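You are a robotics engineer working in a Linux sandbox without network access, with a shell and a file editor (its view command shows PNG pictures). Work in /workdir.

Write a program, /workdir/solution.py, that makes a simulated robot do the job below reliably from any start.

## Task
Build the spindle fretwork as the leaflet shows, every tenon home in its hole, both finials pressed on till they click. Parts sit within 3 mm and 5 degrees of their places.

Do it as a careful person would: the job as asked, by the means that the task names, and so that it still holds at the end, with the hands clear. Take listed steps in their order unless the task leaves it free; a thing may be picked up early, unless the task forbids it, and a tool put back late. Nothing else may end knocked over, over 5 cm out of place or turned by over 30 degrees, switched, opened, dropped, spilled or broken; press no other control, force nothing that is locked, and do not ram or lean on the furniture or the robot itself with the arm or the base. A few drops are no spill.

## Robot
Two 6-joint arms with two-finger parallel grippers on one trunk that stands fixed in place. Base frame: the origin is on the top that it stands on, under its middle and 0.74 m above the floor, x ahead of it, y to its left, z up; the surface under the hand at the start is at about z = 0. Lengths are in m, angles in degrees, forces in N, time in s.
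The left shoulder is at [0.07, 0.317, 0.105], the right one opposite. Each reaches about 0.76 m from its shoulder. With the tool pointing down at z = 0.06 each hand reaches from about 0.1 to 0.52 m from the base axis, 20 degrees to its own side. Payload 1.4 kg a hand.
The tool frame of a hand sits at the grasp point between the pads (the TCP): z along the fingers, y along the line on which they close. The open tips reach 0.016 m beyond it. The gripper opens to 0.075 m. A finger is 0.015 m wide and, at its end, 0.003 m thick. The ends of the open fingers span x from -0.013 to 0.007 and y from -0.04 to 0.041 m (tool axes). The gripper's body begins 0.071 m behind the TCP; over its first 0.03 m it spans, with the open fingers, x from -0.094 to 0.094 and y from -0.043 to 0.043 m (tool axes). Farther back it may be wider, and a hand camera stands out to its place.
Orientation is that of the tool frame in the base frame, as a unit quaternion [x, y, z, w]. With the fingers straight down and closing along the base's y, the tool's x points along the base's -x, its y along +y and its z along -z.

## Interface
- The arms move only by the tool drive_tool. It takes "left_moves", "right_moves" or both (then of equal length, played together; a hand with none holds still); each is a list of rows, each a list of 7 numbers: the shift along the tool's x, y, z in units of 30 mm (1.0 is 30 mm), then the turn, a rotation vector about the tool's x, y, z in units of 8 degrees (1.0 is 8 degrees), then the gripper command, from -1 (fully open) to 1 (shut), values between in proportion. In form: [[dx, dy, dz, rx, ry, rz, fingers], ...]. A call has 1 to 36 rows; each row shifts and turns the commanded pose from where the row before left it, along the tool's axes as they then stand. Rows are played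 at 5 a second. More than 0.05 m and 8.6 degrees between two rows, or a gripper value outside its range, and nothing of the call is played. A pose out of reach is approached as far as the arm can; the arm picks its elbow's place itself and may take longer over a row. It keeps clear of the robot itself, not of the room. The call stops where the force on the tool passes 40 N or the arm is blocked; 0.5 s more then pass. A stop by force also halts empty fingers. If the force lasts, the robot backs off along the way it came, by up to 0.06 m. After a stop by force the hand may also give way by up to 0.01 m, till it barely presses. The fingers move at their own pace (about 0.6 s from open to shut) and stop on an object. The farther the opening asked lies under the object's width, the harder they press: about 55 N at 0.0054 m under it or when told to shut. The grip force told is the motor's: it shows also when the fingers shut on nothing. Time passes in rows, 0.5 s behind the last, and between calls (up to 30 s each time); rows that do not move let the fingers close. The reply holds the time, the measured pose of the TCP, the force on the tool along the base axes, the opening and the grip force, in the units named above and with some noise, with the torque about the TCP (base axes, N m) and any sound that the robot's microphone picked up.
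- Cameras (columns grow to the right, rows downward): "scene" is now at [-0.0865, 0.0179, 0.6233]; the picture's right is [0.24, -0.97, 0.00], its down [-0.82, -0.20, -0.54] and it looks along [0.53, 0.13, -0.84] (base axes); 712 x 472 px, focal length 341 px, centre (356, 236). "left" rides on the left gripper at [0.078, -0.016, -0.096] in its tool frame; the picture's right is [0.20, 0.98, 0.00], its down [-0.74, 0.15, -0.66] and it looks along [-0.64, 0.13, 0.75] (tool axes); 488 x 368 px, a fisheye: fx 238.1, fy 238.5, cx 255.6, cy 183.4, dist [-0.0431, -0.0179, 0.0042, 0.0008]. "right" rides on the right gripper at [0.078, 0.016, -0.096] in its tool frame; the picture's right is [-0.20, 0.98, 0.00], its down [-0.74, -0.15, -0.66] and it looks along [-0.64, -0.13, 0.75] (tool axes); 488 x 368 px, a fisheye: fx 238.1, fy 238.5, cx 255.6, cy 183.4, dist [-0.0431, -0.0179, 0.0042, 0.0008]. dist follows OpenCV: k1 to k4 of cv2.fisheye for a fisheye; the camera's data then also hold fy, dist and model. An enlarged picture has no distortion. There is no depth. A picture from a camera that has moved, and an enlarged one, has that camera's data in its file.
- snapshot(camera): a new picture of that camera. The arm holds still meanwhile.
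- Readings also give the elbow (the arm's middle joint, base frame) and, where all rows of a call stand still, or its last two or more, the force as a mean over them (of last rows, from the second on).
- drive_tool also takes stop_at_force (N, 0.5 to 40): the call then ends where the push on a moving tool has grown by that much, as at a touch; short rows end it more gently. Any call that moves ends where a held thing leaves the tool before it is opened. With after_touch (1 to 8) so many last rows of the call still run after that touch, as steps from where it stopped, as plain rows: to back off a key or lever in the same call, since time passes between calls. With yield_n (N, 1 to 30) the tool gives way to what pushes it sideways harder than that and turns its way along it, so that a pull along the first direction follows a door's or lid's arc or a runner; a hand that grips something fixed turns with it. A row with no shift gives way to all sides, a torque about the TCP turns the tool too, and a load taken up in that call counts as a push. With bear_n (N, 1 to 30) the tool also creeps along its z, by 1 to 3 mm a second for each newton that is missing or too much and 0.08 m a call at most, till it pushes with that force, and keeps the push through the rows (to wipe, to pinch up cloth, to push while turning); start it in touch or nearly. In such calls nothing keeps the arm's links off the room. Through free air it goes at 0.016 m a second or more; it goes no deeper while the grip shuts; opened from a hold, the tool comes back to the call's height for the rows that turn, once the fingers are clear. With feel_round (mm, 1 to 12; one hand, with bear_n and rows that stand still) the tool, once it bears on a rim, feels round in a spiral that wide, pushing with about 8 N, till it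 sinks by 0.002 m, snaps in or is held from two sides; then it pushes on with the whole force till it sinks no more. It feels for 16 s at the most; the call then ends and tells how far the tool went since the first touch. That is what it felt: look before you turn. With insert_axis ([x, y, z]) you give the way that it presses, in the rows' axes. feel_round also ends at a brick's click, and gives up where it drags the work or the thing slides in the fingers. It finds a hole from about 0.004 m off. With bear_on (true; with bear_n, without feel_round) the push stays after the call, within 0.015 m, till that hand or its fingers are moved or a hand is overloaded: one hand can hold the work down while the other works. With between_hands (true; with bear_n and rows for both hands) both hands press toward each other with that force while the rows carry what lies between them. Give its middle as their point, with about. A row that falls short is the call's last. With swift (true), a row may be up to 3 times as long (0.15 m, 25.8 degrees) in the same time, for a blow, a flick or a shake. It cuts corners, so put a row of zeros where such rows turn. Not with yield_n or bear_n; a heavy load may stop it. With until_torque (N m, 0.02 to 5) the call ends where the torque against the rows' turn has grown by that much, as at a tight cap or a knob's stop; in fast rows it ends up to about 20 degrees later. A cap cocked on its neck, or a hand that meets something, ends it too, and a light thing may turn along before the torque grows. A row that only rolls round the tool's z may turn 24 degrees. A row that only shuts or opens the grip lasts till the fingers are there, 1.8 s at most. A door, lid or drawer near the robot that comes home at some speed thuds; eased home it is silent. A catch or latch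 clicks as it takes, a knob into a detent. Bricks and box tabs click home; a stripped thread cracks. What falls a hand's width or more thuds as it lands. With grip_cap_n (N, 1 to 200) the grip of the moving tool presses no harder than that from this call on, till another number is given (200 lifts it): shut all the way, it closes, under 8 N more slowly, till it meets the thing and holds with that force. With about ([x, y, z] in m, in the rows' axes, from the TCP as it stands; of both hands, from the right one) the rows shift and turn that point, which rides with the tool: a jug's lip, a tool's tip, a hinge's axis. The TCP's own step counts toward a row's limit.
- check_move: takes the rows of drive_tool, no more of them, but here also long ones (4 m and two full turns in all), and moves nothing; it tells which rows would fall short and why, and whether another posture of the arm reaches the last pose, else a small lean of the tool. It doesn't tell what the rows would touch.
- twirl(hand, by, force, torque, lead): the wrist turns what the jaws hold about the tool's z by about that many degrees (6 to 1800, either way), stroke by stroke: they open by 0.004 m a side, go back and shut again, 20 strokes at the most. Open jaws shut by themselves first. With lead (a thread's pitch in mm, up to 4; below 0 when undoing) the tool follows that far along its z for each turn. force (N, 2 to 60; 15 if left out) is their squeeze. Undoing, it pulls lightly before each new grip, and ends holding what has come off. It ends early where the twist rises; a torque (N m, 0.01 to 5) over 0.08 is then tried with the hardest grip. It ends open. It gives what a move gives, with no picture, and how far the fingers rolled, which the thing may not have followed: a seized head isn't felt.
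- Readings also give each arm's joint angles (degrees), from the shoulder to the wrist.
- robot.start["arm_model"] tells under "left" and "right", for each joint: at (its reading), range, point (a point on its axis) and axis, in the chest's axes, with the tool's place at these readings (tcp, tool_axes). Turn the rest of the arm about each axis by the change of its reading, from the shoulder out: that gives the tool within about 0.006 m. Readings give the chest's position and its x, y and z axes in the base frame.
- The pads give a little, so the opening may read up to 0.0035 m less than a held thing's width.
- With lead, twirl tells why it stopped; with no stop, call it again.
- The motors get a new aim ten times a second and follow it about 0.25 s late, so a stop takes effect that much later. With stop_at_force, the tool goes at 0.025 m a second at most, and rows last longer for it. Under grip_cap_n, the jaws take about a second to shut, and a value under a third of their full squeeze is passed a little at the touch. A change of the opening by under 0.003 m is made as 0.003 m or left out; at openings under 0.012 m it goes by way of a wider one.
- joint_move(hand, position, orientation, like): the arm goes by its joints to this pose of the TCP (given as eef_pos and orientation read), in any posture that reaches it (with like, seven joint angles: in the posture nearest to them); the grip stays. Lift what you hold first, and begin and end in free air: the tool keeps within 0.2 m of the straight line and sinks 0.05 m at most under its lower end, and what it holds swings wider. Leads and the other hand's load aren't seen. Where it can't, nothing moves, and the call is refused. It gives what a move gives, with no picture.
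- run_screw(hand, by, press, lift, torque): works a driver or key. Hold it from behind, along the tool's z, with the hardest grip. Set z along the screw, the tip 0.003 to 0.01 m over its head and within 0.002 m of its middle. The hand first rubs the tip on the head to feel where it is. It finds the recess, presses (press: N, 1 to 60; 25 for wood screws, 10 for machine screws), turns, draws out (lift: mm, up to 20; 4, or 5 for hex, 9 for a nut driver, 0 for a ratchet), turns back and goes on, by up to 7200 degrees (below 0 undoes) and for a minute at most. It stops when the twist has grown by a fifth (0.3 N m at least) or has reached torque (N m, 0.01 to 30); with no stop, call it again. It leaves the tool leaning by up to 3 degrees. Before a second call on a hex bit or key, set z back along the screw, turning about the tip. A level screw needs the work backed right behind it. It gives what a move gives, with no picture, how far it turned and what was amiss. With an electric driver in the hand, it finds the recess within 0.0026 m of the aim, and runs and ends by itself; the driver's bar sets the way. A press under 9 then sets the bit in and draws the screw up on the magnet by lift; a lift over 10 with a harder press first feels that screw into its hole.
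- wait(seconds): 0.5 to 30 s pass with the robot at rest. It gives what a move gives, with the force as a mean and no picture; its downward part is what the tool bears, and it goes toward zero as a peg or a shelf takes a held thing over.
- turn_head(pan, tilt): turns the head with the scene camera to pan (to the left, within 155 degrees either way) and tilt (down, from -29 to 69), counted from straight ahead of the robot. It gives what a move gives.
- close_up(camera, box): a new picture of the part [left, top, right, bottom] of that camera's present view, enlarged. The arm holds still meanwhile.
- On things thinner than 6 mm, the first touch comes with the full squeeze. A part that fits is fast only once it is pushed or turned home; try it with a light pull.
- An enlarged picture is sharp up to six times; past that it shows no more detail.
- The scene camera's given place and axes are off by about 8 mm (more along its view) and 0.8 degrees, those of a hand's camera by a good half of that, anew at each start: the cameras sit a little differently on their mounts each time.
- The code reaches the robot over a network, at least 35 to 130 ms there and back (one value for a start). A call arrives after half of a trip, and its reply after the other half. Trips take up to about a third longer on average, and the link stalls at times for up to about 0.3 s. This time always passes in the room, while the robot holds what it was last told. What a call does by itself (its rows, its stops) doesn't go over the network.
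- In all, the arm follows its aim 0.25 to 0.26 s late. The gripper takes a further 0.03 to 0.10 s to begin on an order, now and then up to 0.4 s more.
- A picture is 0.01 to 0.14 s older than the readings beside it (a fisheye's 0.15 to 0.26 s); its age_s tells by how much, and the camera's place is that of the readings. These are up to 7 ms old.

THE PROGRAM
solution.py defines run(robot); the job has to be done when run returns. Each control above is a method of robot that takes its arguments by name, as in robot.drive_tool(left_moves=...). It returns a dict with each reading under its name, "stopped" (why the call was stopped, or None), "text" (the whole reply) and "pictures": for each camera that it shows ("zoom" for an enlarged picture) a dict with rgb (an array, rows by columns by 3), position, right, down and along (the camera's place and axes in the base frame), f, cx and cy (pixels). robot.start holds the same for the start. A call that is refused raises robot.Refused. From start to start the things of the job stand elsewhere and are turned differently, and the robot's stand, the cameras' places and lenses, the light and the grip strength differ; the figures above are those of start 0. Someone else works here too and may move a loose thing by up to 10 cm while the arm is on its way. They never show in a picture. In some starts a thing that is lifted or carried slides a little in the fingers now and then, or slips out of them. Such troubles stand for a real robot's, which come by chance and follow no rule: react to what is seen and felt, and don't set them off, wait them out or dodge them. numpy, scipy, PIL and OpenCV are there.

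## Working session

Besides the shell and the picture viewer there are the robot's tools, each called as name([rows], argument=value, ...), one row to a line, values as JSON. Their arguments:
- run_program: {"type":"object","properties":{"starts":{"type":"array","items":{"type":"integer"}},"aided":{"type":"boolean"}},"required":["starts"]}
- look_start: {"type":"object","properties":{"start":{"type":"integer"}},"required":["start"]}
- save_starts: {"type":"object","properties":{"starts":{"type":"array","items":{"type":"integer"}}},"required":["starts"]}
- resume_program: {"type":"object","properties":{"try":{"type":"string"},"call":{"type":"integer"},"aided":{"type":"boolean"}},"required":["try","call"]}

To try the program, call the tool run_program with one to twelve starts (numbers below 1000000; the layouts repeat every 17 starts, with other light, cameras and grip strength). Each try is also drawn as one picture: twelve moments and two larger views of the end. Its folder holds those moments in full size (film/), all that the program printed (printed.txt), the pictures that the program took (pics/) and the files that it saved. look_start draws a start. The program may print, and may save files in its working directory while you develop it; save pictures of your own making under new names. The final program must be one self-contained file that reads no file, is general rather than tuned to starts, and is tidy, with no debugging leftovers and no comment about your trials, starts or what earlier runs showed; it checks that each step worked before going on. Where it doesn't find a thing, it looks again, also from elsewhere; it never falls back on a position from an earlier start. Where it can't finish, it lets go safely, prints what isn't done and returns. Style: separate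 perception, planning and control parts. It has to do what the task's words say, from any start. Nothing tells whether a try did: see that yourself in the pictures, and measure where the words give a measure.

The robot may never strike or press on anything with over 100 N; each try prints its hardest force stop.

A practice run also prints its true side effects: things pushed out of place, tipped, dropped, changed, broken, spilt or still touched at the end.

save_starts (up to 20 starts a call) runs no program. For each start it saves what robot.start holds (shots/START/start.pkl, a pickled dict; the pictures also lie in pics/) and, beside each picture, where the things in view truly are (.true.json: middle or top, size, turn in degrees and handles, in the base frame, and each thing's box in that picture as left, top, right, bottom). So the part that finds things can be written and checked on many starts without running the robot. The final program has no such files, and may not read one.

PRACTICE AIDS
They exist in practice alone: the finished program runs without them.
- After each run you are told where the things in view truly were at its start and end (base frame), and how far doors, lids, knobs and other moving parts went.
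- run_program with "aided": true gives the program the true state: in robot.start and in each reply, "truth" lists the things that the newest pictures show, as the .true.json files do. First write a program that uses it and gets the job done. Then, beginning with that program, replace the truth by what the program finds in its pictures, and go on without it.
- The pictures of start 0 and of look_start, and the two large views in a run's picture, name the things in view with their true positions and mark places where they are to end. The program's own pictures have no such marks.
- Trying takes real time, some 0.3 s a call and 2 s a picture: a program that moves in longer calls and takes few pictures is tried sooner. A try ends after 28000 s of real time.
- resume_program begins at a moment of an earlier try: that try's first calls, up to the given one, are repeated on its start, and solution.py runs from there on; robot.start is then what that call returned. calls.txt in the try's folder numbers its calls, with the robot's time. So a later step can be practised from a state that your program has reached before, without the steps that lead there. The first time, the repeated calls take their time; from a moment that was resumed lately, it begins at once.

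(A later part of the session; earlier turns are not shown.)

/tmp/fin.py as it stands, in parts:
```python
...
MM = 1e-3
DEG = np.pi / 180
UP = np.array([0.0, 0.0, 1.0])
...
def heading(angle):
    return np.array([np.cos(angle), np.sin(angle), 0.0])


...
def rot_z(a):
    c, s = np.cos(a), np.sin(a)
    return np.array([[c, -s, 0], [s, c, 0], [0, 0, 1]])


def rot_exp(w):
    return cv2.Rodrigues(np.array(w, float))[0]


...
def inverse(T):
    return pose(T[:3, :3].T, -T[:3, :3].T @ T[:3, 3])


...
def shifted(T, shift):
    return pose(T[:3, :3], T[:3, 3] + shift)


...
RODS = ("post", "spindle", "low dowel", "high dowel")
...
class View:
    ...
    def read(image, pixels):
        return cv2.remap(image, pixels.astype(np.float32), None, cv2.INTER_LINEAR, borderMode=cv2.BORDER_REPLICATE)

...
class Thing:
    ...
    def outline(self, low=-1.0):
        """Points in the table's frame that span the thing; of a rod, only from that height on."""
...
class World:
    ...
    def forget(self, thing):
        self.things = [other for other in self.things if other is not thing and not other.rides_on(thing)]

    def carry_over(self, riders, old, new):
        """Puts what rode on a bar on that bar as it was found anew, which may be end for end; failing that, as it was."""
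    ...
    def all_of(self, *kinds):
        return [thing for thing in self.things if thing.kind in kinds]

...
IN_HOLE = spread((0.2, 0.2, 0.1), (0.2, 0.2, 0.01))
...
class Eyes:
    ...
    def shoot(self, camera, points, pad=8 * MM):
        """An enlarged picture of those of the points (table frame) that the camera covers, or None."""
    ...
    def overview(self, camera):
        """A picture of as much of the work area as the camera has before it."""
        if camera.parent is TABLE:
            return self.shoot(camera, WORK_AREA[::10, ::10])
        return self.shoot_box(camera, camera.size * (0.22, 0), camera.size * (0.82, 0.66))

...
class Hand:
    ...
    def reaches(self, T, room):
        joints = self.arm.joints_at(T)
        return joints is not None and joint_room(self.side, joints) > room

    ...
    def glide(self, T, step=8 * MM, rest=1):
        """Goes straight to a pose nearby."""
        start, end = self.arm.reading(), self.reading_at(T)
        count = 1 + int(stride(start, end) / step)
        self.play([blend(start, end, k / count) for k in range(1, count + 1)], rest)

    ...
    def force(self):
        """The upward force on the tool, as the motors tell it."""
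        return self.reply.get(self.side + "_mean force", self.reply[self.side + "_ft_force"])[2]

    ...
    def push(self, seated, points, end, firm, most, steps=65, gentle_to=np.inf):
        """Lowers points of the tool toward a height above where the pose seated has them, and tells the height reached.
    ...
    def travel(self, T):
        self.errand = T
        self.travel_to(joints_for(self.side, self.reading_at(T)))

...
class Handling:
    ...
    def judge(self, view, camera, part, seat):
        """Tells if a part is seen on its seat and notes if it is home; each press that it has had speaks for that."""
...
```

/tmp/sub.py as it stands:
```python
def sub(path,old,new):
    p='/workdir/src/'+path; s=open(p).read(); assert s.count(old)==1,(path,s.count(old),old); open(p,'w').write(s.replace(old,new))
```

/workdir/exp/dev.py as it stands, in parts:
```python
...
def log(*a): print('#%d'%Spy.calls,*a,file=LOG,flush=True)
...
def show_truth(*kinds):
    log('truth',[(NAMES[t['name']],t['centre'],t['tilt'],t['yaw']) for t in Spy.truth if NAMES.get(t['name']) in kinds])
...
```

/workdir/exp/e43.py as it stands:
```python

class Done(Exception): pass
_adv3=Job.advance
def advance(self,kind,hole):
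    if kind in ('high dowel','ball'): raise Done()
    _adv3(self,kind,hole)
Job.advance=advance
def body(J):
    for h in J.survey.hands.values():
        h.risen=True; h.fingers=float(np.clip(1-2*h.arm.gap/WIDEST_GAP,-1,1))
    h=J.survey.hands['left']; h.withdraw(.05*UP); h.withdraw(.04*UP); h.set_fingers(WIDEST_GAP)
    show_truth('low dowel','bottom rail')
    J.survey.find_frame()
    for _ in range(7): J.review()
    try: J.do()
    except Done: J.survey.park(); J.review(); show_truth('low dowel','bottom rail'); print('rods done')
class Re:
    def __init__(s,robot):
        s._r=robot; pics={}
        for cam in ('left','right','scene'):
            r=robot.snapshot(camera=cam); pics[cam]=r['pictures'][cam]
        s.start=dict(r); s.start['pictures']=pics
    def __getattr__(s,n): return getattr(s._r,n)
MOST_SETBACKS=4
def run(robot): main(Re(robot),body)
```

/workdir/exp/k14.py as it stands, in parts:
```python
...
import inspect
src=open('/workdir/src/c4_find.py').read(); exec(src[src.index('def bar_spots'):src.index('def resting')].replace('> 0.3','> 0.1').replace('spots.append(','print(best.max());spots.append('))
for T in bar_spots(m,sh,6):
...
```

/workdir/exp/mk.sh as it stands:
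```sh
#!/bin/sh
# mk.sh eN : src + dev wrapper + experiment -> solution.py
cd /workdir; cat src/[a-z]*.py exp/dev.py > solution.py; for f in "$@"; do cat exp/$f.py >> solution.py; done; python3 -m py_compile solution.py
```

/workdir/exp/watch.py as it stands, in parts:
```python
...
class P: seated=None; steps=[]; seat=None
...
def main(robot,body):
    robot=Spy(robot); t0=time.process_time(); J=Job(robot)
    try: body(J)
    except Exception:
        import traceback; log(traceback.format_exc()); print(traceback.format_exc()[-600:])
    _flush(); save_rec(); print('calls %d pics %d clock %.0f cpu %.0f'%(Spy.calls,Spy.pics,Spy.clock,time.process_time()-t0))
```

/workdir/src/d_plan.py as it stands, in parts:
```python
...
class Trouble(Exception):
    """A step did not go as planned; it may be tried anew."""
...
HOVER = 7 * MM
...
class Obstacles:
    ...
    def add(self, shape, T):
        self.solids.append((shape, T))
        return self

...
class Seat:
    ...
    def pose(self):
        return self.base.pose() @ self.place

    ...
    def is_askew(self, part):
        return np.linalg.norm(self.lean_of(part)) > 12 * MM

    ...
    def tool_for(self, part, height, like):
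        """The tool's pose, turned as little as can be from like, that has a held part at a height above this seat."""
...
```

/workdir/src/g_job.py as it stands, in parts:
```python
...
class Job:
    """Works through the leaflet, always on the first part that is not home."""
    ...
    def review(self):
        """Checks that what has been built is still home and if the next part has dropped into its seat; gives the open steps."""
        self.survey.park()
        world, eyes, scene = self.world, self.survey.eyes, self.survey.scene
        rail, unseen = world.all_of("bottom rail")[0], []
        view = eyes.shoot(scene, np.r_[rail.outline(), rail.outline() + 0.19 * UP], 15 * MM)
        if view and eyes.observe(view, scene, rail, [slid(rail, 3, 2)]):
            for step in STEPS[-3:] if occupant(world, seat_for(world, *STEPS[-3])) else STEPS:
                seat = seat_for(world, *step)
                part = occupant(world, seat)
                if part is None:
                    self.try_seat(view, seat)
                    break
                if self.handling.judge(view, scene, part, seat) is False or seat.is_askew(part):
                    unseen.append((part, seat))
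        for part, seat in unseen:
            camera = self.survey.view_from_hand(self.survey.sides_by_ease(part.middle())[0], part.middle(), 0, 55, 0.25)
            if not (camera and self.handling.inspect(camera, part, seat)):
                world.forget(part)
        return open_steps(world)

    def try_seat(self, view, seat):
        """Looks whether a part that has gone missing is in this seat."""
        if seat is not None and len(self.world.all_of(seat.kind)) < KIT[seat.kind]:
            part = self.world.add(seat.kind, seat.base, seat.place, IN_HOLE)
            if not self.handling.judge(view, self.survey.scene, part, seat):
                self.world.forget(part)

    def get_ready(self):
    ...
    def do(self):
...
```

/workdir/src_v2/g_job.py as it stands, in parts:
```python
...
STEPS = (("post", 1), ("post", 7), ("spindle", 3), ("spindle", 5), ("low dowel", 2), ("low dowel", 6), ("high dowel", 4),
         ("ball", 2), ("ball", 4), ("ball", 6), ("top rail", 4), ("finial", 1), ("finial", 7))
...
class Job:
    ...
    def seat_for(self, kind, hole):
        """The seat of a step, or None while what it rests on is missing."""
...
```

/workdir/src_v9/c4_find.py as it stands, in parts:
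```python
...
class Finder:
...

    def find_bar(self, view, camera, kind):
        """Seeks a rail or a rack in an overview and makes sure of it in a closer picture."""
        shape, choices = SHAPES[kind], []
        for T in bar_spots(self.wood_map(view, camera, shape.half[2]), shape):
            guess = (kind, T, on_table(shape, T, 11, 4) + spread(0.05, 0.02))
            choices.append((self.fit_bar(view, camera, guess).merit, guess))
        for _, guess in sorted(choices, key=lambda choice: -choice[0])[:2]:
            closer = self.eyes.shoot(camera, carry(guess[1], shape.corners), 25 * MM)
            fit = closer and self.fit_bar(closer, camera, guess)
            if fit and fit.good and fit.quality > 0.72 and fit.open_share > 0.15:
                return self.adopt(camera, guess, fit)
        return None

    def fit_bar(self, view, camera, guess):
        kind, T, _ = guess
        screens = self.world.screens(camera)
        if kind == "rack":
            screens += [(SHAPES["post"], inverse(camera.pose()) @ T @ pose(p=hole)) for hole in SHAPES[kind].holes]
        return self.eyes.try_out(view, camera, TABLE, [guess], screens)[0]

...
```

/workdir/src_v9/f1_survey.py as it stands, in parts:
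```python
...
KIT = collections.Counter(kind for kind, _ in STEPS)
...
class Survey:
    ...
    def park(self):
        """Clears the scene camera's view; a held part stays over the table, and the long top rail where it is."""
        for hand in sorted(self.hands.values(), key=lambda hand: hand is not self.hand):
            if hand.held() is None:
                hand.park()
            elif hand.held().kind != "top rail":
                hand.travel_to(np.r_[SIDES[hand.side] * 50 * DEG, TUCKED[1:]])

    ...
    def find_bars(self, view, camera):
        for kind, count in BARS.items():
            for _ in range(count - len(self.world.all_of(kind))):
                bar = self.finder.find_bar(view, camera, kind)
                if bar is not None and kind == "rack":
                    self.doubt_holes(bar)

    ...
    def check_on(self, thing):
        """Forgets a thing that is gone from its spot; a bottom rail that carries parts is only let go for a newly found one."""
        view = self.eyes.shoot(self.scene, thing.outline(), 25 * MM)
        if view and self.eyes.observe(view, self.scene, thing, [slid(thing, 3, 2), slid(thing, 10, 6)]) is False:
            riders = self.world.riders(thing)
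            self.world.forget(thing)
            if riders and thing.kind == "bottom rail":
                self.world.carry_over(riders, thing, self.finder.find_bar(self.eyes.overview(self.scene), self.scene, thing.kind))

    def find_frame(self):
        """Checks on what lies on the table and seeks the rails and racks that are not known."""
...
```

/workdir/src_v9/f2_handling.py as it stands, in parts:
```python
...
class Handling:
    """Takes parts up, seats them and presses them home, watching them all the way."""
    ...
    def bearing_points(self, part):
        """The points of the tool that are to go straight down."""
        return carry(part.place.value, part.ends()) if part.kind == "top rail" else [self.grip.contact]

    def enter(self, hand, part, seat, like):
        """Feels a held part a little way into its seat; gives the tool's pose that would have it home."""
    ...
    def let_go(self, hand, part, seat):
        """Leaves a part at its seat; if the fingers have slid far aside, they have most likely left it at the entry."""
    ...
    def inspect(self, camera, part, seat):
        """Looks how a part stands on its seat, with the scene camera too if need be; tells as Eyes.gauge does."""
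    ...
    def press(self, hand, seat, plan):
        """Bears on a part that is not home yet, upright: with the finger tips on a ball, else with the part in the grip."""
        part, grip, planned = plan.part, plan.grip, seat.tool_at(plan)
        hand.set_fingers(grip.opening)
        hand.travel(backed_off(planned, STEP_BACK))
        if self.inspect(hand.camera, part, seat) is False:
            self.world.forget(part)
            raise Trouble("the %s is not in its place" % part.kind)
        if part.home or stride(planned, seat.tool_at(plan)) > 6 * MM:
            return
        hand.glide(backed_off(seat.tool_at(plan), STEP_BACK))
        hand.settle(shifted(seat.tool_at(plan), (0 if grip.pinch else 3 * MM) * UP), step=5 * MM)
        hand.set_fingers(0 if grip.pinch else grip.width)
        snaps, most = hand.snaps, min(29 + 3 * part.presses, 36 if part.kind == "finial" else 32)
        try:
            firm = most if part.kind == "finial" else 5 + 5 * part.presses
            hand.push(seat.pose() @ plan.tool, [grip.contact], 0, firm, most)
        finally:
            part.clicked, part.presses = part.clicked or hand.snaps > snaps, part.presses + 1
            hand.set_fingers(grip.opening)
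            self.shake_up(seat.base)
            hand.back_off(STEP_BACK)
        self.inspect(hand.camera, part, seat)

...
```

resume_program(try="035_start93", call=255, aided=true)

```text
start 93: the program crashed; ended at 416 s after 3 calls; force stops 0; side effects: none; picture: runs/036_start93/film.png
truly, at the start (base frame, m): wide bottom rail middle [0.309, 0.097, 0.012], turned -107.0 degrees; dark end post middle [0.284, 0.346, 0.097], turned -89.0 degrees; low collar dowel middle [0.287, -0.144, 0.088], turned -87.0 degrees; turned spindle middle [0.416, 0.347, 0.088], turned -89.0 degrees; high collar dowel middle [0.418, -0.138, 0.088], turned -87.0 degrees; turned spindle middle [0.353, -0.141, 0.088], turned -87.0 degrees; low collar dowel middle [0.218, 0.345, 0.088], turned -89.0 degrees; dark end post middle [0.35, 0.346, 0.097], turned -89.0 degrees; drilled ball middle [0.162, -0.02, 0.013], turned 78.0 degrees; drilled ball middle [0.532, 0.093, 0.013], turned -85.0 degrees; drilled ball middle [0.533, 0.029, 0.013], turned 53.0 degrees; narrow top rail middle [0.448, 0.119, 0.009], turned -84.0 degrees; acorn finial middle [0.155, 0.231, 0.012], turned -42.0 degrees; acorn finial middle [0.14, -0.075, 0.012], turned -149.0 degrees; red twenty amp breaker middle [0.38, -0.32, 0.033], turned -90.0 degrees; red twenty amp breaker middle [0.38, -0.375, 0.033], turned -90.0 degrees
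truly, at the end (base frame, m): wide bottom rail middle [0.309, 0.097, 0.012], turned -107.0 degrees; dark end post middle [0.355, 0.24, 0.095], turned -117.0 degrees; low collar dowel middle [0.331, 0.196, 0.093], turned -33.0 degrees; turned spindle middle [0.294, 0.049, 0.086], turned -151.0 degrees; high collar dowel middle [0.418, -0.138, 0.088], turned -87.0 degrees; turned spindle middle [0.324, 0.144, 0.086], turned -51.0 degrees; low collar dowel middle [0.279, 0.001, 0.086], turned -148.0 degrees; dark end post middle [0.264, -0.046, 0.095], turned -158.0 degrees; drilled ball middle [0.162, -0.02, 0.013], turned 78.0 degrees; drilled ball middle [0.532, 0.093, 0.013], turned -85.0 degrees; drilled ball middle [0.533, 0.029, 0.013], turned 53.0 degrees; narrow top rail middle [0.448, 0.119, 0.009], turned -84.0 degrees; acorn finial middle [0.155, 0.231, 0.012], turned -42.0 degrees; acorn finial middle [0.14, -0.075, 0.012], turned -149.0 degrees; drilled offcut middle [0.317, 0.346, 0.013], turned -89.0 degrees; drilled offcut middle [0.386, -0.139, 0.013], turned -87.0 degrees
truly, parts that move: lift crank wheel turns from 0 (shut) to 2880 (open) degrees: -0 at the start, -0 to -0 on the way, -0 at the end
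Traceback (most recent call last):
  File "solution.py", line 2857, in run
    def run(robot): main(Re(robot),body)
                    ~~~~^^^^^^^^^^^^^^^^
  File "solution.py", line 2828, in main
    robot=Spy(robot); t0=time.process_time(); J=Job(robot)
                                                ~~~^^^^^^^
  File "solution.py", line 2493, in __init__
    self.survey = Survey(robot)
                  ~~~~~~^^^^^^^
  File "solution.py", line 2057, in __init__
    self.world = World(robot.start)
                 ~~~~~^^^^^^^^^^^^^
  File "solution.py", line 929, in __init__
    self.arms = {side: Arm(self.belief, side, start) for side in SIDES}
                       ~~~^^^^^^^^^^^^^^^^^^^^^^^^^^
  File "solution.py", line 827, in __init__
    self.belief, self.side, self.gap, self.learnt = belief, side, readings[side + "_finger_gap"], False
                                                                  ~~~~~~~~^^^^^^^^^^^^^^^^^^^^^^
KeyError: 'left_finger_gap'
```

```bash
cd /workdir; sed -i "s/s.start=dict(r); /s.start=dict(robot.wait(seconds=0.5)); /" exp/e43.py; sh exp/mk.sh watch e43
```

```text
(no output)
```

resume_program(try="035_start93", call=255, aided=true)

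```text
start 93: the program ran to its end; ended at 1585 s after 416 calls; force stops 0; side effects: none; picture: runs/037_start93/film.png
truly, at the start (base frame, m): wide bottom rail middle [0.309, 0.097, 0.012], turned -107.0 degrees; dark end post middle [0.284, 0.346, 0.097], turned -89.0 degrees; low collar dowel middle [0.287, -0.144, 0.088], turned -87.0 degrees; turned spindle middle [0.416, 0.347, 0.088], turned -89.0 degrees; high collar dowel middle [0.418, -0.138, 0.088], turned -87.0 degrees; turned spindle middle [0.353, -0.141, 0.088], turned -87.0 degrees; low collar dowel middle [0.218, 0.345, 0.088], turned -89.0 degrees; dark end post middle [0.35, 0.346, 0.097], turned -89.0 degrees; drilled ball middle [0.162, -0.02, 0.013], turned 78.0 degrees; drilled ball middle [0.532, 0.093, 0.013], turned -85.0 degrees; drilled ball middle [0.533, 0.029, 0.013], turned 53.0 degrees; narrow top rail middle [0.448, 0.119, 0.009], turned -84.0 degrees; acorn finial middle [0.155, 0.231, 0.012], turned -42.0 degrees; acorn finial middle [0.14, -0.075, 0.012], turned -149.0 degrees; red twenty amp breaker middle [0.38, -0.32, 0.033], turned -90.0 degrees; red twenty amp breaker middle [0.38, -0.375, 0.033], turned -90.0 degrees
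truly, at the end (base frame, m): wide bottom rail middle [0.309, 0.097, 0.012], turned -107.0 degrees; dark end post middle [0.355, 0.24, 0.095], turned -117.0 degrees; low collar dowel middle [0.331, 0.196, 0.093], turned -33.0 degrees; turned spindle middle [0.294, 0.049, 0.086], turned -151.0 degrees; high collar dowel middle [0.418, -0.138, 0.088], turned -87.0 degrees; turned spindle middle [0.324, 0.144, 0.086], turned -51.0 degrees; low collar dowel middle [0.279, 0.001, 0.086], turned -148.0 degrees; dark end post middle [0.264, -0.046, 0.095], turned -158.0 degrees; drilled ball middle [0.162, -0.02, 0.013], turned 78.0 degrees; drilled ball middle [0.532, 0.093, 0.013], turned -85.0 degrees; drilled ball middle [0.533, 0.029, 0.013], turned 53.0 degrees; narrow top rail middle [0.448, 0.119, 0.009], turned -84.0 degrees; acorn finial middle [0.155, 0.231, 0.012], turned -42.0 degrees; acorn finial middle [0.14, -0.075, 0.012], turned -149.0 degrees; lift crank wheel middle [0.08, 0.76, 0.277], turned to -0.0 degrees (shut 0.0, open 2880.0); red twenty amp breaker middle [0.265, -0.43, 0.033], turned -90.0 degrees
truly, parts that move: lift crank wheel turns from 0 (shut) to 2880 (open) degrees: -0 at the start, -0 to -0 on the way, -0 at the end
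Setback: no post is to be found.
Setback: no post is to be found.
Setback: no spindle is to be found.
Setback: no spindle is to be found.
Not done: the spindle at hole 5, the low dowel at hole 2, the low dowel at hole 6, the high dowel at hole 4, the ball at hole 2, the ball at hole 4, the ball at hole 6, the top rail at hole 4, the finial at hole 1, the finial at hole 7
calls 412 pics 223 clock 1585 cpu 264
```

```bash
cd /workdir; grep -vE "^#[0-9]+ +fit" runs/037_start93/log.txt | cut -c1-190 | head -50
```

```text
#3 truth [('bottom rail', [0.309, 0.097, 0.012], 0, -107.0), ('low dowel', [0.331, 0.196, 0.093], 7, -33.0), ('low dowel', [0.279, 0.001, 0.086], 0, -148.0)]
#4 search {'bottom rail': 0, 'top rail': 0, 'rack': 0}
#5    try s bottom rail q0.52 n186 s1 o1.00 [306.1  98.7  -6.8]  NO
#5    try s bottom rail q0.26 n177 s12 o1.00 [ 370.7 -148.3  -38.5]  NO
#5    try s bottom rail q0.32 n171 s21 o1.00 [377.6 368.1 -45.3]  NO
#6    try s bottom rail q0.63 n342 s1 o1.00 [305.4  98.1  -6.5]  
#7    try s bottom rail q0.27 n306 s1 o1.00 [356.2 334.9   6. ]  NO
#7    try s top rail q0.88 n157 s1 o1.00 [445.1 119.5  -8. ]  
#7    try s top rail q0.23 n171 s5 o1.00 [ 357.2 -134.6  -22.6]  NO
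#7    try s top rail q0.24 n171 s7 o1.00 [ 355.3 -134.   -19.8]  NO
#8    try s top rail q0.86 n304 s1 o1.00 [444.3 118.7  -7.7]  
#8    try s rack q0.91 n68 s1 o0.54 [ 379.3 -140.3   -0.1]  
#8    try s rack q0.96 n62 s0 o0.50 [317.1 346.4  -0.2]  
#8    try s rack q0.92 n60 s4 o0.48 [ 379.3 -140.3   -0. ]  
#9    try s rack q0.97 n187 s4 o0.70 [317.3 346.1  -1.4]  
#9    try s rack q0.92 n63 s1 o0.50 [ 377.8 -140.    -0.2]  
#9    try s rack q0.86 n103 s7 o0.82 [ 377.8 -140.    -0.5]  
#9    try s rack q0.85 n81 s8 o0.64 [ 377.8 -140.    -0.4]  
#10    try s rack q0.94 n156 s3 o0.64 [ 377.6 -140.6   -0.7]  
#11    try s low dowel q0.33 n168 s4 o1.00 [ 50.4 608.   11.9] post:0.16 spin:0.14 low :0.32 high:0.24 NO
#12    try s finial q0.91 n124 s1 o1.00 [151.  -62.7  12.4] ball:0.28 fini:0.91 
#13    try s finial q0.86 n154 s2 o1.00 [139.2 247.9  11.8] ball:0.23 fini:0.85 
#14    try s ball q0.98 n125 s1 o1.00 [157.1 -17.2  12.6] ball:0.98 fini:0.23 
#15    try s finial q0.41 n119 s5 o1.00 [501.1 320.1  12.2] ball:0.22 fini:0.39 NO
#15    try s ball q0.35 n89 s1 o1.00 [508.5 309.1  15. ] fini:0.24 ball:0.35 NO
#16    try s finial q0.47 n85 s3 o0.83 [458.2 311.1  12.1] ball:0.27 fini:0.46 NO
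#16    try s ball q0.44 n88 s5 o1.00 [479.2 296.6  14.9] fini:0.40 ball:0.42 NO
#17    try s ball q0.99 n99 s1 o1.00 [528.3  26.9  12.7] ball:0.99 fini:0.32 
#18    try s ball q0.99 n99 s0 o1.00 [527.9  91.   12.7] ball:0.99 fini:0.32 
#19    try s finial q0.42 n125 s17 o1.00 [444.3 303.7  30.2] ball:0.31 fini:0.35 NO
#19    try s ball q0.45 n93 s8 o1.00 [443.4 280.3  33. ] fini:0.26 ball:0.42 NO
#19 learn right
#31 cal right off [-0.6  0.7 -0.1  2.  -0.5  0.5] [0.4 0.4 0.8 0.6 0.2 0.3]
#33    try r bottom rail q0.44 n139 s2 o0.77 [321.9 145.6  -0.2]  NO
#33    try r bottom rail q0.41 n141 s9 o0.77 [321.9 145.6  -0.1]  NO
#33    try r bottom rail q0.50 n130 s3 o0.69 [306.6  98.3  -0.1]  NO
#34    try r bottom rail q0.51 n200 s10 o0.29 [308.3 101.2  -1.1]  NO
#35    try r bottom rail q0.37 n211 s7 o0.30 [321.7 143.7  -1.1]  NO
#37 learn left
#49 cal left off [-0.   0.5  0.1 -0.7  0.9  1.3] [0.4 0.3 0.7 0.6 0.2 0.3]
#52    try s bottom rail q0.54 n184 s1 o0.99 [306.9  98.    0.1]  NO
#52    try s bottom rail q0.54 n184 s5 o0.99 [306.9  98.    0.1]  NO
#52    try s bottom rail q0.40 n179 s0 o0.98 [320.2 138.7   0.2]  NO
#53    try s bottom rail q0.65 n340 s4 o0.98 [306.6  97.5   0.4]  
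#54    try s bottom rail q0.64 n331 s7 o0.98 [306.5  97.4   0.5]  
#59    try r bottom rail q0.36 n59 s2 o0.33 [309.9 107.9   0.4]  NO
#59    try r bottom rail q0.43 n56 s3 o0.33 [318.2 135.2   0.5]  NO
#59    try r bottom rail q0.33 n55 s2 o0.31 [303.8  87.9   0.6]  NO
#60    try r bottom rail q0.33 n153 s3 o0.49 [319.2 136.6  -0.6]  NO
#61    try r bottom rail q0.49 n139 s3 o0.43 [307.3  99.4  -0.7]  NO
```

```bash
cd /workdir; grep -E "== |judge|open |TROUBLE|search|RESULT" runs/037_start93/log.txt | cut -c1-170 | head -60; grep -E "try . bottom" runs/037_start93/log.txt | grep -v NO | tail -5
```

```text
#4 search {'bottom rail': 0, 'top rail': 0, 'rack': 0}
#75 == review
#77 open [('post', 1), ('post', 7), ('spindle', 3)]
#77 == review
#78 open [('post', 1), ('post', 7), ('spindle', 3)]
#78 == review
#79 open [('post', 1), ('post', 7), ('spindle', 3)]
#79 == review
#80 open [('post', 1), ('post', 7), ('spindle', 3)]
#80 == review
#81 open [('post', 1), ('post', 7), ('spindle', 3)]
#81 == review
#82 open [('post', 1), ('post', 7), ('spindle', 3)]
#82 == review
#83 open [('post', 1), ('post', 7), ('spindle', 3)]
#83 == get_ready
#92 search {}
#92 == review
#93 open [('post', 1), ('post', 7), ('spindle', 3)]
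#99 search {'post': 0, 'spindle': 0, 'low dowel': 0}
#180 RESULT bott 2, MISSING dark end post [0.355, 0.24, 0.095], MISSING low collar dowel [0.331, 0.196, 0.093], MISSING turned spindle [0.294, 0.049, 0.086], high 4, MISS
#180 == advance post 1 t=863
#180 == advance post 1 t=863
#180 TROUBLE in advance no post is to be found
#180 == get_ready
#189 search {}
#189 == review
#190   judge scene post True h [-0.2] tip [ 0.3 -0.4] home True  TRUE [264. -46.  95.] tilt 0
#190 open [('post', 7), ('spindle', 3), ('spindle', 5)]
#190 search {'post': 1, 'spindle': 0, 'low dowel': 0}
#266 RESULT bott 2, MISSING dark end post [0.355, 0.24, 0.095], MISSING low collar dowel [0.331, 0.196, 0.093], MISSING turned spindle [0.294, 0.049, 0.086], high 4, MISS
#266 == advance post 7 t=1130
#266 == advance post 7 t=1130
#266 TROUBLE in advance no post is to be found
#266 == get_ready
#275 search {}
#275 == review
#276   judge scene post True h [-0.2] tip [ 0.3 -0.4] home True  TRUE [264. -46.  95.] tilt 0
#276   judge scene post True h [0.2] tip [ 0.6 -0.8] home True  TRUE [355. 240.  95.] tilt 0
#276 open [('spindle', 3), ('spindle', 5), ('low dowel', 2)]
#276 search {'spindle': 0, 'low dowel': 0}
#340 RESULT bott 2, post 2, MISSING low collar dowel [0.331, 0.196, 0.093], MISSING turned spindle [0.294, 0.049, 0.086], high 4, MISSING turned spindle [0.324, 0.144, 0.
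#340 == advance spindle 3 t=1360
#340 == advance spindle 3 t=1360
#340 TROUBLE in advance no spindle is to be found
#340 == get_ready
#349 search {}
#349 == review
#350   judge scene post True h [-0.2] tip [ 0.3 -0.5] home True  TRUE [264. -46.  95.] tilt 0
#350   judge scene post True h [0.2] tip [ 0.6 -0.8] home True  TRUE [355. 240.  95.] tilt 0
#350   judge scene spindle True h [-0.] tip [ 0. -1.] home True  TRUE [294.  49.  86.] tilt 0
#350 open [('spindle', 5), ('low dowel', 2), ('low dowel', 6)]
#350 search {'spindle': 1, 'low dowel': 0}
#412 RESULT bott 2, post 2, MISSING low collar dowel [0.331, 0.196, 0.093], spin 2, high 4, MISSING turned spindle [0.324, 0.144, 0.086], MISSING low collar dowel [0.279,
#412 == advance spindle 5 t=1585
#412 == advance spindle 5 t=1585
#412 TROUBLE in advance no spindle is to be found
#53    try s bottom rail q0.65 n340 s4 o0.98 [306.6  97.5   0.4]  
#54    try s bottom rail q0.64 n331 s7 o0.98 [306.5  97.4   0.5]  
#63    try s bottom rail q0.65 n348 s4 o1.00 [306.6  97.5   0.3]  
#64    try s bottom rail q0.63 n339 s6 o1.00 [306.6  97.4   0.3]  
#74    try l bottom rail q0.72 n92 s8 o0.25 [308.1  97.8  -0.7]  
```

```bash
cd /tmp; python3 - <<'E'
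from sub import sub
sub('c4_find.py','''    def find_bar(self, view, camera, kind):
        """Seeks a rail or a rack in an overview and makes sure of it in a closer picture."""
''','''    def find_bar(self, view, camera, kind, laden):
        """Seeks a rail or a rack in an overview and makes sure of it in a closer picture; a laden one may have rods in it."""
''')
sub('c4_find.py','''            choices.append((self.fit_bar(view, camera, guess).merit, guess))''','''            choices.append((self.fit_bar(view, camera, guess, laden).merit, guess))''')
sub('c4_find.py','''            fit = closer and self.fit_bar(closer, camera, guess)''','''            fit = closer and self.fit_bar(closer, camera, guess, laden)''')
sub('c4_find.py','''    def fit_bar(self, view, camera, guess):''','''    def fit_bar(self, view, camera, guess, laden):''')
sub('c4_find.py','''        if kind == "rack":
            screens +=''','''        if laden:
            screens +=''')
sub('f1_survey.py','''bar = self.finder.find_bar(view, camera, kind)''','''bar = self.finder.find_bar(view, camera, kind, laden=kind == "rack")''')
sub('f1_survey.py','''                self.world.carry_over(riders, thing, self.finder.find_bar(self.eyes.overview(self.scene), self.scene, thing.kind))''',
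'''                found = self.finder.find_bar(self.eyes.overview(self.scene), self.scene, thing.kind, laden=True)
                self.world.carry_over(riders, thing, found)''')
sub('g_job.py','''                if part is None:
                    self.try_seat(view, seat)
                    break
                if self.handling.judge(view, scene, part, seat) is False or seat.is_askew(part):
''','''                if part is None and not self.try_seat(view, seat):
                    break
                if part is not None and (self.handling.judge(view, scene, part, seat) is False or seat.is_askew(part)):
''')
sub('g_job.py','''        """Looks whether a part that has gone missing is in this seat."""
        if seat is not None and len(self.world.all_of(seat.kind)) < KIT[seat.kind]:
            part = self.world.add(seat.kind, seat.base, seat.place, IN_HOLE)
            if not self.handling.judge(view, self.survey.scene, part, seat):
                self.world.forget(part)
''','''        """Tells if a part that has gone missing is seen in this seat."""
        if seat is not None and len(self.world.all_of(seat.kind)) < KIT[seat.kind]:
            part = self.world.add(seat.kind, seat.base, seat.place, IN_HOLE)
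            if self.handling.judge(view, self.survey.scene, part, seat):
                return True
            self.world.forget(part)
        return False
''')
E
cd /workdir; python3 - <<'E'
s=open('exp/e43.py').read()
s=s.replace('''    J.survey.find_frame()
    for _ in range(7): J.review()
''','''    S=J.survey; rail=S.finder.find_bar(S.eyes.overview(S.scene),S.scene,'bottom rail',True); log('laden rail',rail is not None)
    S.park()
    if rail is None: rail=S.finder.find_bar(S.eyes.overview(S.scene),S.scene,'bottom rail',True); log('laden rail',rail is not None)
    view=S.eyes.shoot(S.scene,np.r_[rail.outline(),rail.outline()+.19*UP],.015)
    for st in STEPS[:6]: J.try_seat(view,seat_for(J.world,*st))
''')
open('exp/e43.py','w').write(s)
E
sh exp/mk.sh watch e43
```

```text
(no output)
```

resume_program(try="035_start93", call=255, aided=true)

```text
start 93: the program ran to its end; ended at 580 s after 83 calls; force stops 0; side effects: none; picture: runs/038_start93/film.png
truly, at the start (base frame, m): wide bottom rail middle [0.309, 0.097, 0.012], turned -107.0 degrees; dark end post middle [0.284, 0.346, 0.097], turned -89.0 degrees; low collar dowel middle [0.287, -0.144, 0.088], turned -87.0 degrees; turned spindle middle [0.416, 0.347, 0.088], turned -89.0 degrees; high collar dowel middle [0.418, -0.138, 0.088], turned -87.0 degrees; turned spindle middle [0.353, -0.141, 0.088], turned -87.0 degrees; low collar dowel middle [0.218, 0.345, 0.088], turned -89.0 degrees; dark end post middle [0.35, 0.346, 0.097], turned -89.0 degrees; drilled ball middle [0.162, -0.02, 0.013], turned 78.0 degrees; drilled ball middle [0.532, 0.093, 0.013], turned -85.0 degrees; drilled ball middle [0.533, 0.029, 0.013], turned 53.0 degrees; narrow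 top rail middle [0.448, 0.119, 0.009], turned -84.0 degrees; acorn finial middle [0.155, 0.231, 0.012], turned -42.0 degrees; acorn finial middle [0.14, -0.075, 0.012], turned -149.0 degrees; red twenty amp breaker middle [0.38, -0.32, 0.033], turned -90.0 degrees; red twenty amp breaker middle [0.38, -0.375, 0.033], turned -90.0 degrees
truly, at the end (base frame, m): wide bottom rail middle [0.309, 0.097, 0.012], turned -107.0 degrees; dark end post middle [0.355, 0.24, 0.095], turned -117.0 degrees; low collar dowel middle [0.339, 0.193, 0.088], turned -38.0 degrees; turned spindle middle [0.294, 0.049, 0.086], turned -151.0 degrees; high collar dowel middle [0.418, -0.138, 0.088], turned -87.0 degrees; turned spindle middle [0.324, 0.144, 0.086], turned -51.0 degrees; low collar dowel middle [0.279, 0.001, 0.086], turned -148.0 degrees; dark end post middle [0.264, -0.046, 0.095], turned -158.0 degrees; drilled ball middle [0.162, -0.02, 0.013], turned 78.0 degrees; drilled ball middle [0.532, 0.093, 0.013], turned -85.0 degrees; drilled ball middle [0.533, 0.029, 0.013], turned 53.0 degrees; narrow top rail middle [0.448, 0.119, 0.009], turned -84.0 degrees; acorn finial middle [0.155, 0.231, 0.012], turned -42.0 degrees; acorn finial middle [0.14, -0.075, 0.012], turned -149.0 degrees; lift crank wheel middle [0.08, 0.76, 0.277], turned to -0.0 degrees (shut 0.0, open 2880.0); red twenty amp breaker middle [0.265, -0.43, 0.033], turned -90.0 degrees
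truly, parts that move: lift crank wheel turns from 0 (shut) to 2880 (open) degrees: -0 at the start, -0 to -0 on the way, -0 at the end
rods done
calls 79 pics 30 clock 580 cpu 38
```

```bash
cd /workdir; grep -E "laden|try . bottom|== |judge|open |TROUBLE|press|push|truth" runs/038_start93/log.txt | cut -c1-330 | head -60
```

```text
#3 truth [('bottom rail', [0.309, 0.097, 0.012], 0, -107.0), ('low dowel', [0.331, 0.196, 0.093], 7, -33.0), ('low dowel', [0.279, 0.001, 0.086], 0, -148.0)]
#4    try s bottom rail q0.93 n84 s0 o0.45 [305.5  98.7  -5.7]  
#4    try s bottom rail q0.35 n88 s3 o0.49 [ 337.7 -145.4   -7.1]  NO
#4    try s bottom rail q0.43 n77 s1 o0.42 [ 325.8 -143.4    3.6]  NO
#5    try s bottom rail q0.93 n211 s1 o0.62 [305.6  98.1  -6.8]  
#5 laden rail True
#7   judge scene post True h [-0.1] tip [ 1.1 -1.5] home True  TRUE [264. -46.  95.] tilt 0
#7   judge scene post True h [0.1] tip [ 1.  -1.6] home True  TRUE [355. 240.  95.] tilt 0
#7   judge scene spindle True h [-0.] tip [ 0.8 -2.1] home True  TRUE [294.  49.  86.] tilt 0
#7   judge scene spindle True h [0.] tip [ 0.8 -2. ] home True  TRUE [324. 144.  86.] tilt 0
#7   judge scene low dowel True h [0.] tip [ 0.7 -1.3] home True  TRUE [279.   1.  86.] tilt 0
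#7   judge scene low dowel True h [6.2] tip [ 2.3 16.8] home False  TRUE [331. 196.  93.] tilt 7
#7 == get_ready
#18 == review
#19   judge scene post True h [-0.2] tip [ 0.3 -0.4] home True  TRUE [264. -46.  95.] tilt 0
#19   judge scene post True h [0.2] tip [ 0.7 -0.9] home True  TRUE [355. 240.  95.] tilt 0
#19   judge scene spindle True h [0.] tip [ 0.  -1.1] home True  TRUE [294.  49.  86.] tilt 0
#19   judge scene spindle True h [-0.] tip [ 0.2 -1.2] home True  TRUE [324. 144.  86.] tilt 0
#19   judge scene low dowel True h [0.] tip [-0.1 -0.4] home True  TRUE [279.   1.  86.] tilt 0
#19   judge scene low dowel True h [6.4] tip [ 1.6 17.6] home False  TRUE [331. 196.  93.] tilt 7
#19   judge scene high dowel False h [0.] tip [0. 0.] home False  TRUE [ 418. -138.   88.] tilt 0
#33   judge left low dowel True h [5.7] tip [ 1.  14.2] home False  TRUE [331. 196.  93.] tilt 7
#33 open [('low dowel', 6), ('high dowel', 4), ('ball', 2)]
#40 == advance low dowel 6 t=503
#40 press left low dowel tilt11 w10 merit -0.1 at [330.6 195.5  91.4]
#43   judge left low dowel True h [7.2] tip [ 1.  17.3] home False  TRUE [331. 196.  93.] tilt 7
#57   push end 0.0 firm 5 most 29 -> 2.8 | 6.1:4N(0,1;0) 5.8:9N(0,-0;0) 5.2:10N(0,0;0) 4.7:10N(-0,1;0) 2.4:9N(1,-0;0) 2.1:10N(0,-1;0) 0.9:9N(0,0;0) 1.5:3N(1,1;0)
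#60   judge left low dowel True h [3.2] tip [ 0.1 -0.4] home False  TRUE [339. 193.  88.] tilt 0
#60 == advance low dowel 6 t=547
#60 press left low dowel tilt11 w10 merit -0.1 at [336.3 193.2  89.2]
#62   judge left low dowel True h [3.] tip [-0.  -0.4] home False  TRUE [339. 193.  88.] tilt 0
#73   push end 0.0 firm 10 most 32 -> 4.0 | 2.7:4N(1,-1;0) 2.6:7N(-0,1;0) 1.7:8N(0,1;0) 1.6:11N(0,1;0) 2.1:1N(0,1;0)
#76   judge left low dowel True h [0.5] tip [ 0.7 -1.3] home True  TRUE [339. 193.  88.] tilt 0
#78 == review
#79   judge scene post True h [-0.2] tip [ 0.2 -0.6] home True  TRUE [264. -46.  95.] tilt 0
#79   judge scene post True h [0.1] tip [ 0.6 -1. ] home True  TRUE [355. 240.  95.] tilt 0
#79   judge scene spindle True h [0.1] tip [-0.2 -1.1] home True  TRUE [294.  49.  86.] tilt 0
#79   judge scene spindle True h [-0.1] tip [ 0.  -1.4] home True  TRUE [324. 144.  86.] tilt 0
#79   judge scene low dowel True h [0.1] tip [-0.2 -0.4] home True  TRUE [279.   1.  86.] tilt 0
#79   judge scene low dowel True h [0.5] tip [ 1.3 -0.1] home True  TRUE [339. 193.  88.] tilt 0
#79 open [('high dowel', 4), ('ball', 2), ('ball', 4)]
#79 truth [('bottom rail', [0.309, 0.097, 0.012], 0, -107.0), ('low dowel', [0.339, 0.193, 0.088], 0, -38.0), ('low dowel', [0.279, 0.001, 0.086], 0, -148.0)]
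```

```bash
cd /tmp; python3 - <<'E'
from sub import sub
sub('f2_handling.py','''            firm = most if part.kind == "finial" else 5 + 5 * part.presses
''','''            firm = most if part.kind == "finial" else (17 if part.kind in RODS else 5) + 5 * part.presses
''')
E
cd /workdir; cat > exp/e44.py <<'E'

class Done(Exception): pass
RNG=[None]; SHIFTED=[]
_enter4=Handling.enter
def put(self,hand,seat,plan):
    part=plan.part
    if RNG[0] is None: RNG[0]=np.random.default_rng(int(abs(seat.pose()[0,3])*1e6))
    rng=RNG[0]
    if part.kind not in RODS or seat.base.kind!='bottom rail' or getattr(part,'forced',0) or rng.random()<.25: return _put4(self,hand,seat,plan)
    part.forced=1; like=seat.pose()@plan.tool
    hovers=[seat.tool_for(part,seat.stroke+HOVER+m*MM,like) for m in (24,16,8,0)]
    hand.travel(next((h for h in hovers if hand.reaches(h,2*DEG)),hovers[-1])); P.seat=seat
    seated=self.enter(hand,part,seat,like); h=rng.uniform(9,13)*MM; lean=rng.uniform(7,12); az=rng.uniform(0,7)
    try:
        hand.push(seated,self.bearing_points(part),h+2*MM,np.inf,14,10)
        M=seat.pose(); T=M@pose(rot_exp(lean*DEG*heading(az)))@inverse(M)@shifted(seated,(h-3*MM)*UP)
        log('FORCE LEAN',part.kind,'h %.0f lean %.0f az %.0f'%(h/MM,lean,az/DEG%360)); hand.glide(T,3*MM,3); log('  force',hand.force())
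    finally:
        self.let_go(hand,part,seat)
    self.inspect(hand.camera,part,seat)
_put4=Handling.put; Handling.put=put
_adv4=Job.advance
def advance(self,kind,hole):
    if kind=='ball':
        self.survey.park(); self.review(); show_truth('bottom rail',*RODS)
        if SHIFTED: raise Done()
        SHIFTED.append(1); rail=self.world.all_of('bottom rail')[0]; a=RNG[0].uniform(0,7)
        rail.place.value=shifted(rail.place.value@pose(rot_z(RNG[0].uniform(-15,15)*DEG)),RNG[0].uniform(.03,.08)*heading(a)); log('FORCE SHIFT')
        raise Trouble('forced shift of the belief')
    _adv4(self,kind,hole)
Job.advance=advance
MOST_SETBACKS=7
def body(J):
    try: J.do()
    except Done: print('rods done')
def run(robot): main(robot,body)
E
sh exp/mk.sh watch e44
```

```text
(no output)
```

run_program(starts=[93,64,3,15], aided=true)

```text
start 93: the program ran to its end; ended at 619 s after 371 calls; force stops 0; side effects: none; picture: runs/039_start93/film.png
truly, at the start (base frame, m): wide bottom rail middle [0.309, 0.097, 0.012], turned -107.0 degrees; dark end post middle [0.284, 0.346, 0.097], turned -89.0 degrees; low collar dowel middle [0.287, -0.144, 0.088], turned -87.0 degrees; turned spindle middle [0.416, 0.347, 0.088], turned -89.0 degrees; high collar dowel middle [0.418, -0.138, 0.088], turned -87.0 degrees; turned spindle middle [0.353, -0.141, 0.088], turned -87.0 degrees; low collar dowel middle [0.218, 0.345, 0.088], turned -89.0 degrees; dark end post middle [0.35, 0.346, 0.097], turned -89.0 degrees; drilled ball middle [0.162, -0.02, 0.013], turned 78.0 degrees; drilled ball middle [0.532, 0.093, 0.013], turned -85.0 degrees; drilled ball middle [0.533, 0.029, 0.013], turned 53.0 degrees; narrow top rail middle [0.448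, 0.119, 0.009], turned -84.0 degrees; acorn finial middle [0.155, 0.231, 0.012], turned -42.0 degrees; acorn finial middle [0.14, -0.075, 0.012], turned -149.0 degrees; red twenty amp breaker middle [0.38, -0.32, 0.033], turned -90.0 degrees; red twenty amp breaker middle [0.38, -0.375, 0.033], turned -90.0 degrees
truly, at the end (base frame, m): wide bottom rail middle [0.309, 0.097, 0.012], turned -108.0 degrees; dark end post middle [0.354, 0.241, 0.095], turned -107.0 degrees; low collar dowel middle [0.339, 0.193, 0.086], turned -37.0 degrees; turned spindle middle [0.294, 0.049, 0.086], turned -151.0 degrees; high collar dowel middle [0.309, 0.097, 0.086], turned -40.0 degrees; turned spindle middle [0.324, 0.145, 0.086], turned -44.0 degrees; low collar dowel middle [0.279, 0.002, 0.086], turned -152.0 degrees; dark end post middle [0.264, -0.045, 0.095], turned -152.0 degrees; drilled ball middle [0.162, -0.02, 0.013], turned 78.0 degrees; drilled ball middle [0.532, 0.093, 0.013], turned -85.0 degrees; drilled ball middle [0.533, 0.029, 0.013], turned 53.0 degrees; narrow top rail middle [0.448, 0.119, 0.009], turned -84.0 degrees; acorn finial middle [0.155, 0.231, 0.012], turned -42.0 degrees; acorn finial middle [0.14, -0.075, 0.012], turned -149.0 degrees; lift crank wheel middle [0.08, 0.76, 0.277], turned to -0.0 degrees (shut 0.0, open 2880.0); red twenty amp breaker middle [0.265, -0.43, 0.033], turned -90.0 degrees
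truly, parts that move: lift crank wheel turns from 0 (shut) to 2880 (open) degrees: -0 at the start, -0 to -0 on the way, -0 at the end
Setback: the right arm cannot reach that pose.
Setback: forced shift of the belief.
rods done
calls 371 pics 104 clock 612 cpu 70

start 64: the program ran to its end; ended at 538 s after 306 calls; force stops 1, the hardest at 47 N; side effects: none; picture: runs/039_start64/film.png
truly, at the start (base frame, m): wide bottom rail middle [0.309, 0.116, 0.012], turned -93.0 degrees; dark end post middle [0.421, 0.357, 0.097], turned -93.0 degrees; low collar dowel middle [0.242, -0.175, 0.088], turned -90.0 degrees; turned spindle middle [0.553, 0.35, 0.088], turned -93.0 degrees; high collar dowel middle [0.374, -0.176, 0.088], turned -90.0 degrees; turned spindle middle [0.308, -0.176, 0.088], turned -90.0 degrees; low collar dowel middle [0.355, 0.361, 0.088], turned -93.0 degrees; dark end post middle [0.487, 0.354, 0.097], turned -93.0 degrees; drilled ball middle [0.207, 0.173, 0.013], turned -76.0 degrees; drilled ball middle [0.128, 0.226, 0.013], turned 104.0 degrees; drilled ball middle [0.198, 0.094, 0.013], turned -7.0 degrees; narrow top rail middle [0.49, 0.108, 0.009], turned -96.0 degrees; acorn finial middle [0.407, -0.068, 0.012], turned -78.0 degrees; acorn finial middle [0.241, -0.109, 0.012], turned 15.0 degrees; red twenty amp breaker middle [0.38, -0.32, 0.033], turned -90.0 degrees; red twenty amp breaker middle [0.38, -0.375, 0.033], turned -90.0 degrees
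truly, at the end (base frame, m): wide bottom rail middle [0.308, 0.121, 0.012], turned -94.0 degrees; dark end post middle [0.298, -0.029, 0.095], turned -171.0 degrees; low collar dowel middle [0.314, 0.221, 0.086], turned -49.0 degrees; turned spindle middle [0.304, 0.071, 0.086], turned -138.0 degrees; high collar dowel middle [0.308, 0.121, 0.086], turned -49.0 degrees; turned spindle middle [0.311, 0.171, 0.086], turned -64.0 degrees; low collar dowel middle [0.301, 0.021, 0.086], turned -154.0 degrees; dark end post middle [0.318, 0.27, 0.095], turned -107.0 degrees; drilled ball middle [0.207, 0.173, 0.013], turned -76.0 degrees; drilled ball middle [0.128, 0.226, 0.013], turned 104.0 degrees; drilled ball middle [0.198, 0.094, 0.013], turned -7.0 degrees; narrow top rail middle [0.49, 0.108, 0.009], turned -96.0 degrees; acorn finial middle [0.407, -0.068, 0.012], turned -78.0 degrees; acorn finial middle [0.241, -0.109, 0.012], turned 15.0 degrees; lift crank wheel middle [0.08, 0.76, 0.277], turned to -0.0 degrees (shut 0.0, open 2880.0)
truly, parts that move: lift crank wheel turns from 0 (shut) to 2880 (open) degrees: -0 at the start, -0 to -0 on the way, -0 at the end
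Setback: the left arm was stopped: stopped in row 5 (left hand): the force on the tool passed its limit at 47 N (the readings are from after the stop); the commanded pose is now the measured one.
Setback: forced shift of the belief.
rods done
calls 306 pics 105 clock 529 cpu 81

start 3: the program ran to its end; ended at 608 s after 319 calls; force stops 0; side effects: none; picture: runs/039_start3/film.png
truly, at the start (base frame, m): wide bottom rail middle [0.254, 0.268, 0.012], turned -92.0 degrees; dark end post middle [0.19, 0.525, 0.097], turned -87.0 degrees; low collar dowel middle [0.215, -0.02, 0.088], turned -88.0 degrees; turned spindle middle [0.322, 0.531, 0.088], turned -87.0 degrees; high collar dowel middle [0.347, -0.016, 0.088], turned -88.0 degrees; turned spindle middle [0.281, -0.018, 0.088], turned -88.0 degrees; low collar dowel middle [0.124, 0.521, 0.088], turned -87.0 degrees; dark end post middle [0.256, 0.528, 0.097], turned -87.0 degrees; drilled ball middle [0.328, 0.182, 0.013], turned -20.0 degrees; drilled ball middle [0.33, 0.394, 0.013], turned -102.0 degrees; drilled ball middle [0.124, -0.014, 0.013], turned -95.0 degrees; narrow top rail middle [0.39, 0.24, 0.009], turned -90.0 degrees; acorn finial middle [0.153, 0.204, 0.012], turned 153.0 degrees; acorn finial middle [0.453, -0.11, 0.012], turned -42.0 degrees; yellow twenty five amp breaker middle [0.33, -0.28, 0.033], turned -90.0 degrees; brass ground bar middle [0.415, -0.23, 0.008], turned -90.0 degrees
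truly, at the end (base frame, m): wide bottom rail middle [0.256, 0.252, 0.012], turned -93.0 degrees; dark end post middle [0.263, 0.401, 0.095], turned -116.0 degrees; low collar dowel middle [0.251, 0.152, 0.086], turned -48.0 degrees; turned spindle middle [0.254, 0.202, 0.086], turned -168.0 degrees; high collar dowel middle [0.256, 0.251, 0.086], turned -53.0 degrees; turned spindle middle [0.259, 0.302, 0.086], turned -23.0 degrees; low collar dowel middle [0.261, 0.351, 0.086], turned -140.0 degrees; dark end post middle [0.249, 0.102, 0.095], turned -177.0 degrees; drilled ball middle [0.328, 0.182, 0.013], turned -20.0 degrees; drilled ball middle [0.33, 0.394, 0.013], turned -102.0 degrees; drilled ball middle [0.124, -0.014, 0.013], turned -95.0 degrees; narrow top rail middle [0.39, 0.24, 0.009], turned -90.0 degrees; acorn finial middle [0.127, -0.098, 0.012], turned -87.0 degrees; acorn finial middle [0.453, -0.11, 0.012], turned -42.0 degrees; drilled offcut middle [0.223, 0.526, 0.013], turned -87.0 degrees; subpanel enclosure middle [0.245, -0.49, 0.033], turned -90.0 degrees
truly, parts that move: lift crank wheel turns from 0 (shut) to 2880 (open) degrees: -0 at the start, -0 to -0 on the way, -0 at the end
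Setback: forced shift of the belief.
rods done
calls 319 pics 99 clock 601 cpu 101

start 15: the program ran to its end; ended at 577 s after 344 calls; force stops 0; side effects: none; picture: runs/039_start15/film.png
truly, at the start (base frame, m): wide bottom rail middle [0.281, 0.192, 0.012], turned -91.0 degrees; dark end post middle [0.195, 0.472, 0.097], turned -91.0 degrees; low collar dowel middle [0.228, -0.066, 0.088], turned -89.0 degrees; turned spindle middle [0.327, 0.47, 0.088], turned -91.0 degrees; high collar dowel middle [0.36, -0.062, 0.088], turned -89.0 degrees; turned spindle middle [0.294, -0.064, 0.088], turned -89.0 degrees; low collar dowel middle [0.129, 0.473, 0.088], turned -91.0 degrees; dark end post middle [0.261, 0.471, 0.097], turned -91.0 degrees; drilled ball middle [0.137, 0.106, 0.013], turned 92.0 degrees; drilled ball middle [0.361, 0.27, 0.013], turned 145.0 degrees; drilled ball middle [0.136, 0.159, 0.013], turned -11.0 degrees; narrow top rail middle [0.455, 0.195, 0.009], turned 95.0 degrees; acorn finial middle [0.414, 0.464, 0.012], turned 149.0 degrees; acorn finial middle [0.141, 0.254, 0.012], turned 134.0 degrees; brass ground bar middle [0.415, -0.28, 0.008], turned -90.0 degrees; red twenty amp breaker middle [0.33, -0.275, 0.033], turned -90.0 degrees
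truly, at the end (base frame, m): wide bottom rail middle [0.28, 0.192, 0.012], turned -91.0 degrees; dark end post middle [0.282, 0.342, 0.095], turned -133.0 degrees; low collar dowel middle [0.279, 0.092, 0.086], turned -70.0 degrees; turned spindle middle [0.279, 0.142, 0.086], turned -166.0 degrees; high collar dowel middle [0.28, 0.192, 0.086], turned -46.0 degrees; turned spindle middle [0.281, 0.242, 0.086], turned -41.0 degrees; low collar dowel middle [0.281, 0.293, 0.086], turned -162.0 degrees; dark end post middle [0.278, 0.042, 0.095], turned -179.0 degrees; drilled ball middle [0.137, 0.106, 0.013], turned 92.0 degrees; drilled ball middle [0.361, 0.27, 0.013], turned 145.0 degrees; drilled ball middle [0.136, 0.159, 0.013], turned -11.0 degrees; narrow top rail middle [0.455, 0.195, 0.009], turned 95.0 degrees; acorn finial middle [0.414, 0.464, 0.012], turned 149.0 degrees; acorn finial middle [0.141, 0.254, 0.012], turned 134.0 degrees; lift crank wheel middle [0.03, 0.86, 0.277], turned to -0.0 degrees (shut 0.0, open 2880.0); drilled offcut middle [0.228, 0.472, 0.013], turned -91.0 degrees
truly, parts that move: lift crank wheel turns from 0 (shut) to 2880 (open) degrees: -0 at the start, -0 to -0 on the way, -0 at the end
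Setback: forced shift of the belief.
rods done
calls 344 pics 92 clock 569 cpu 66
```

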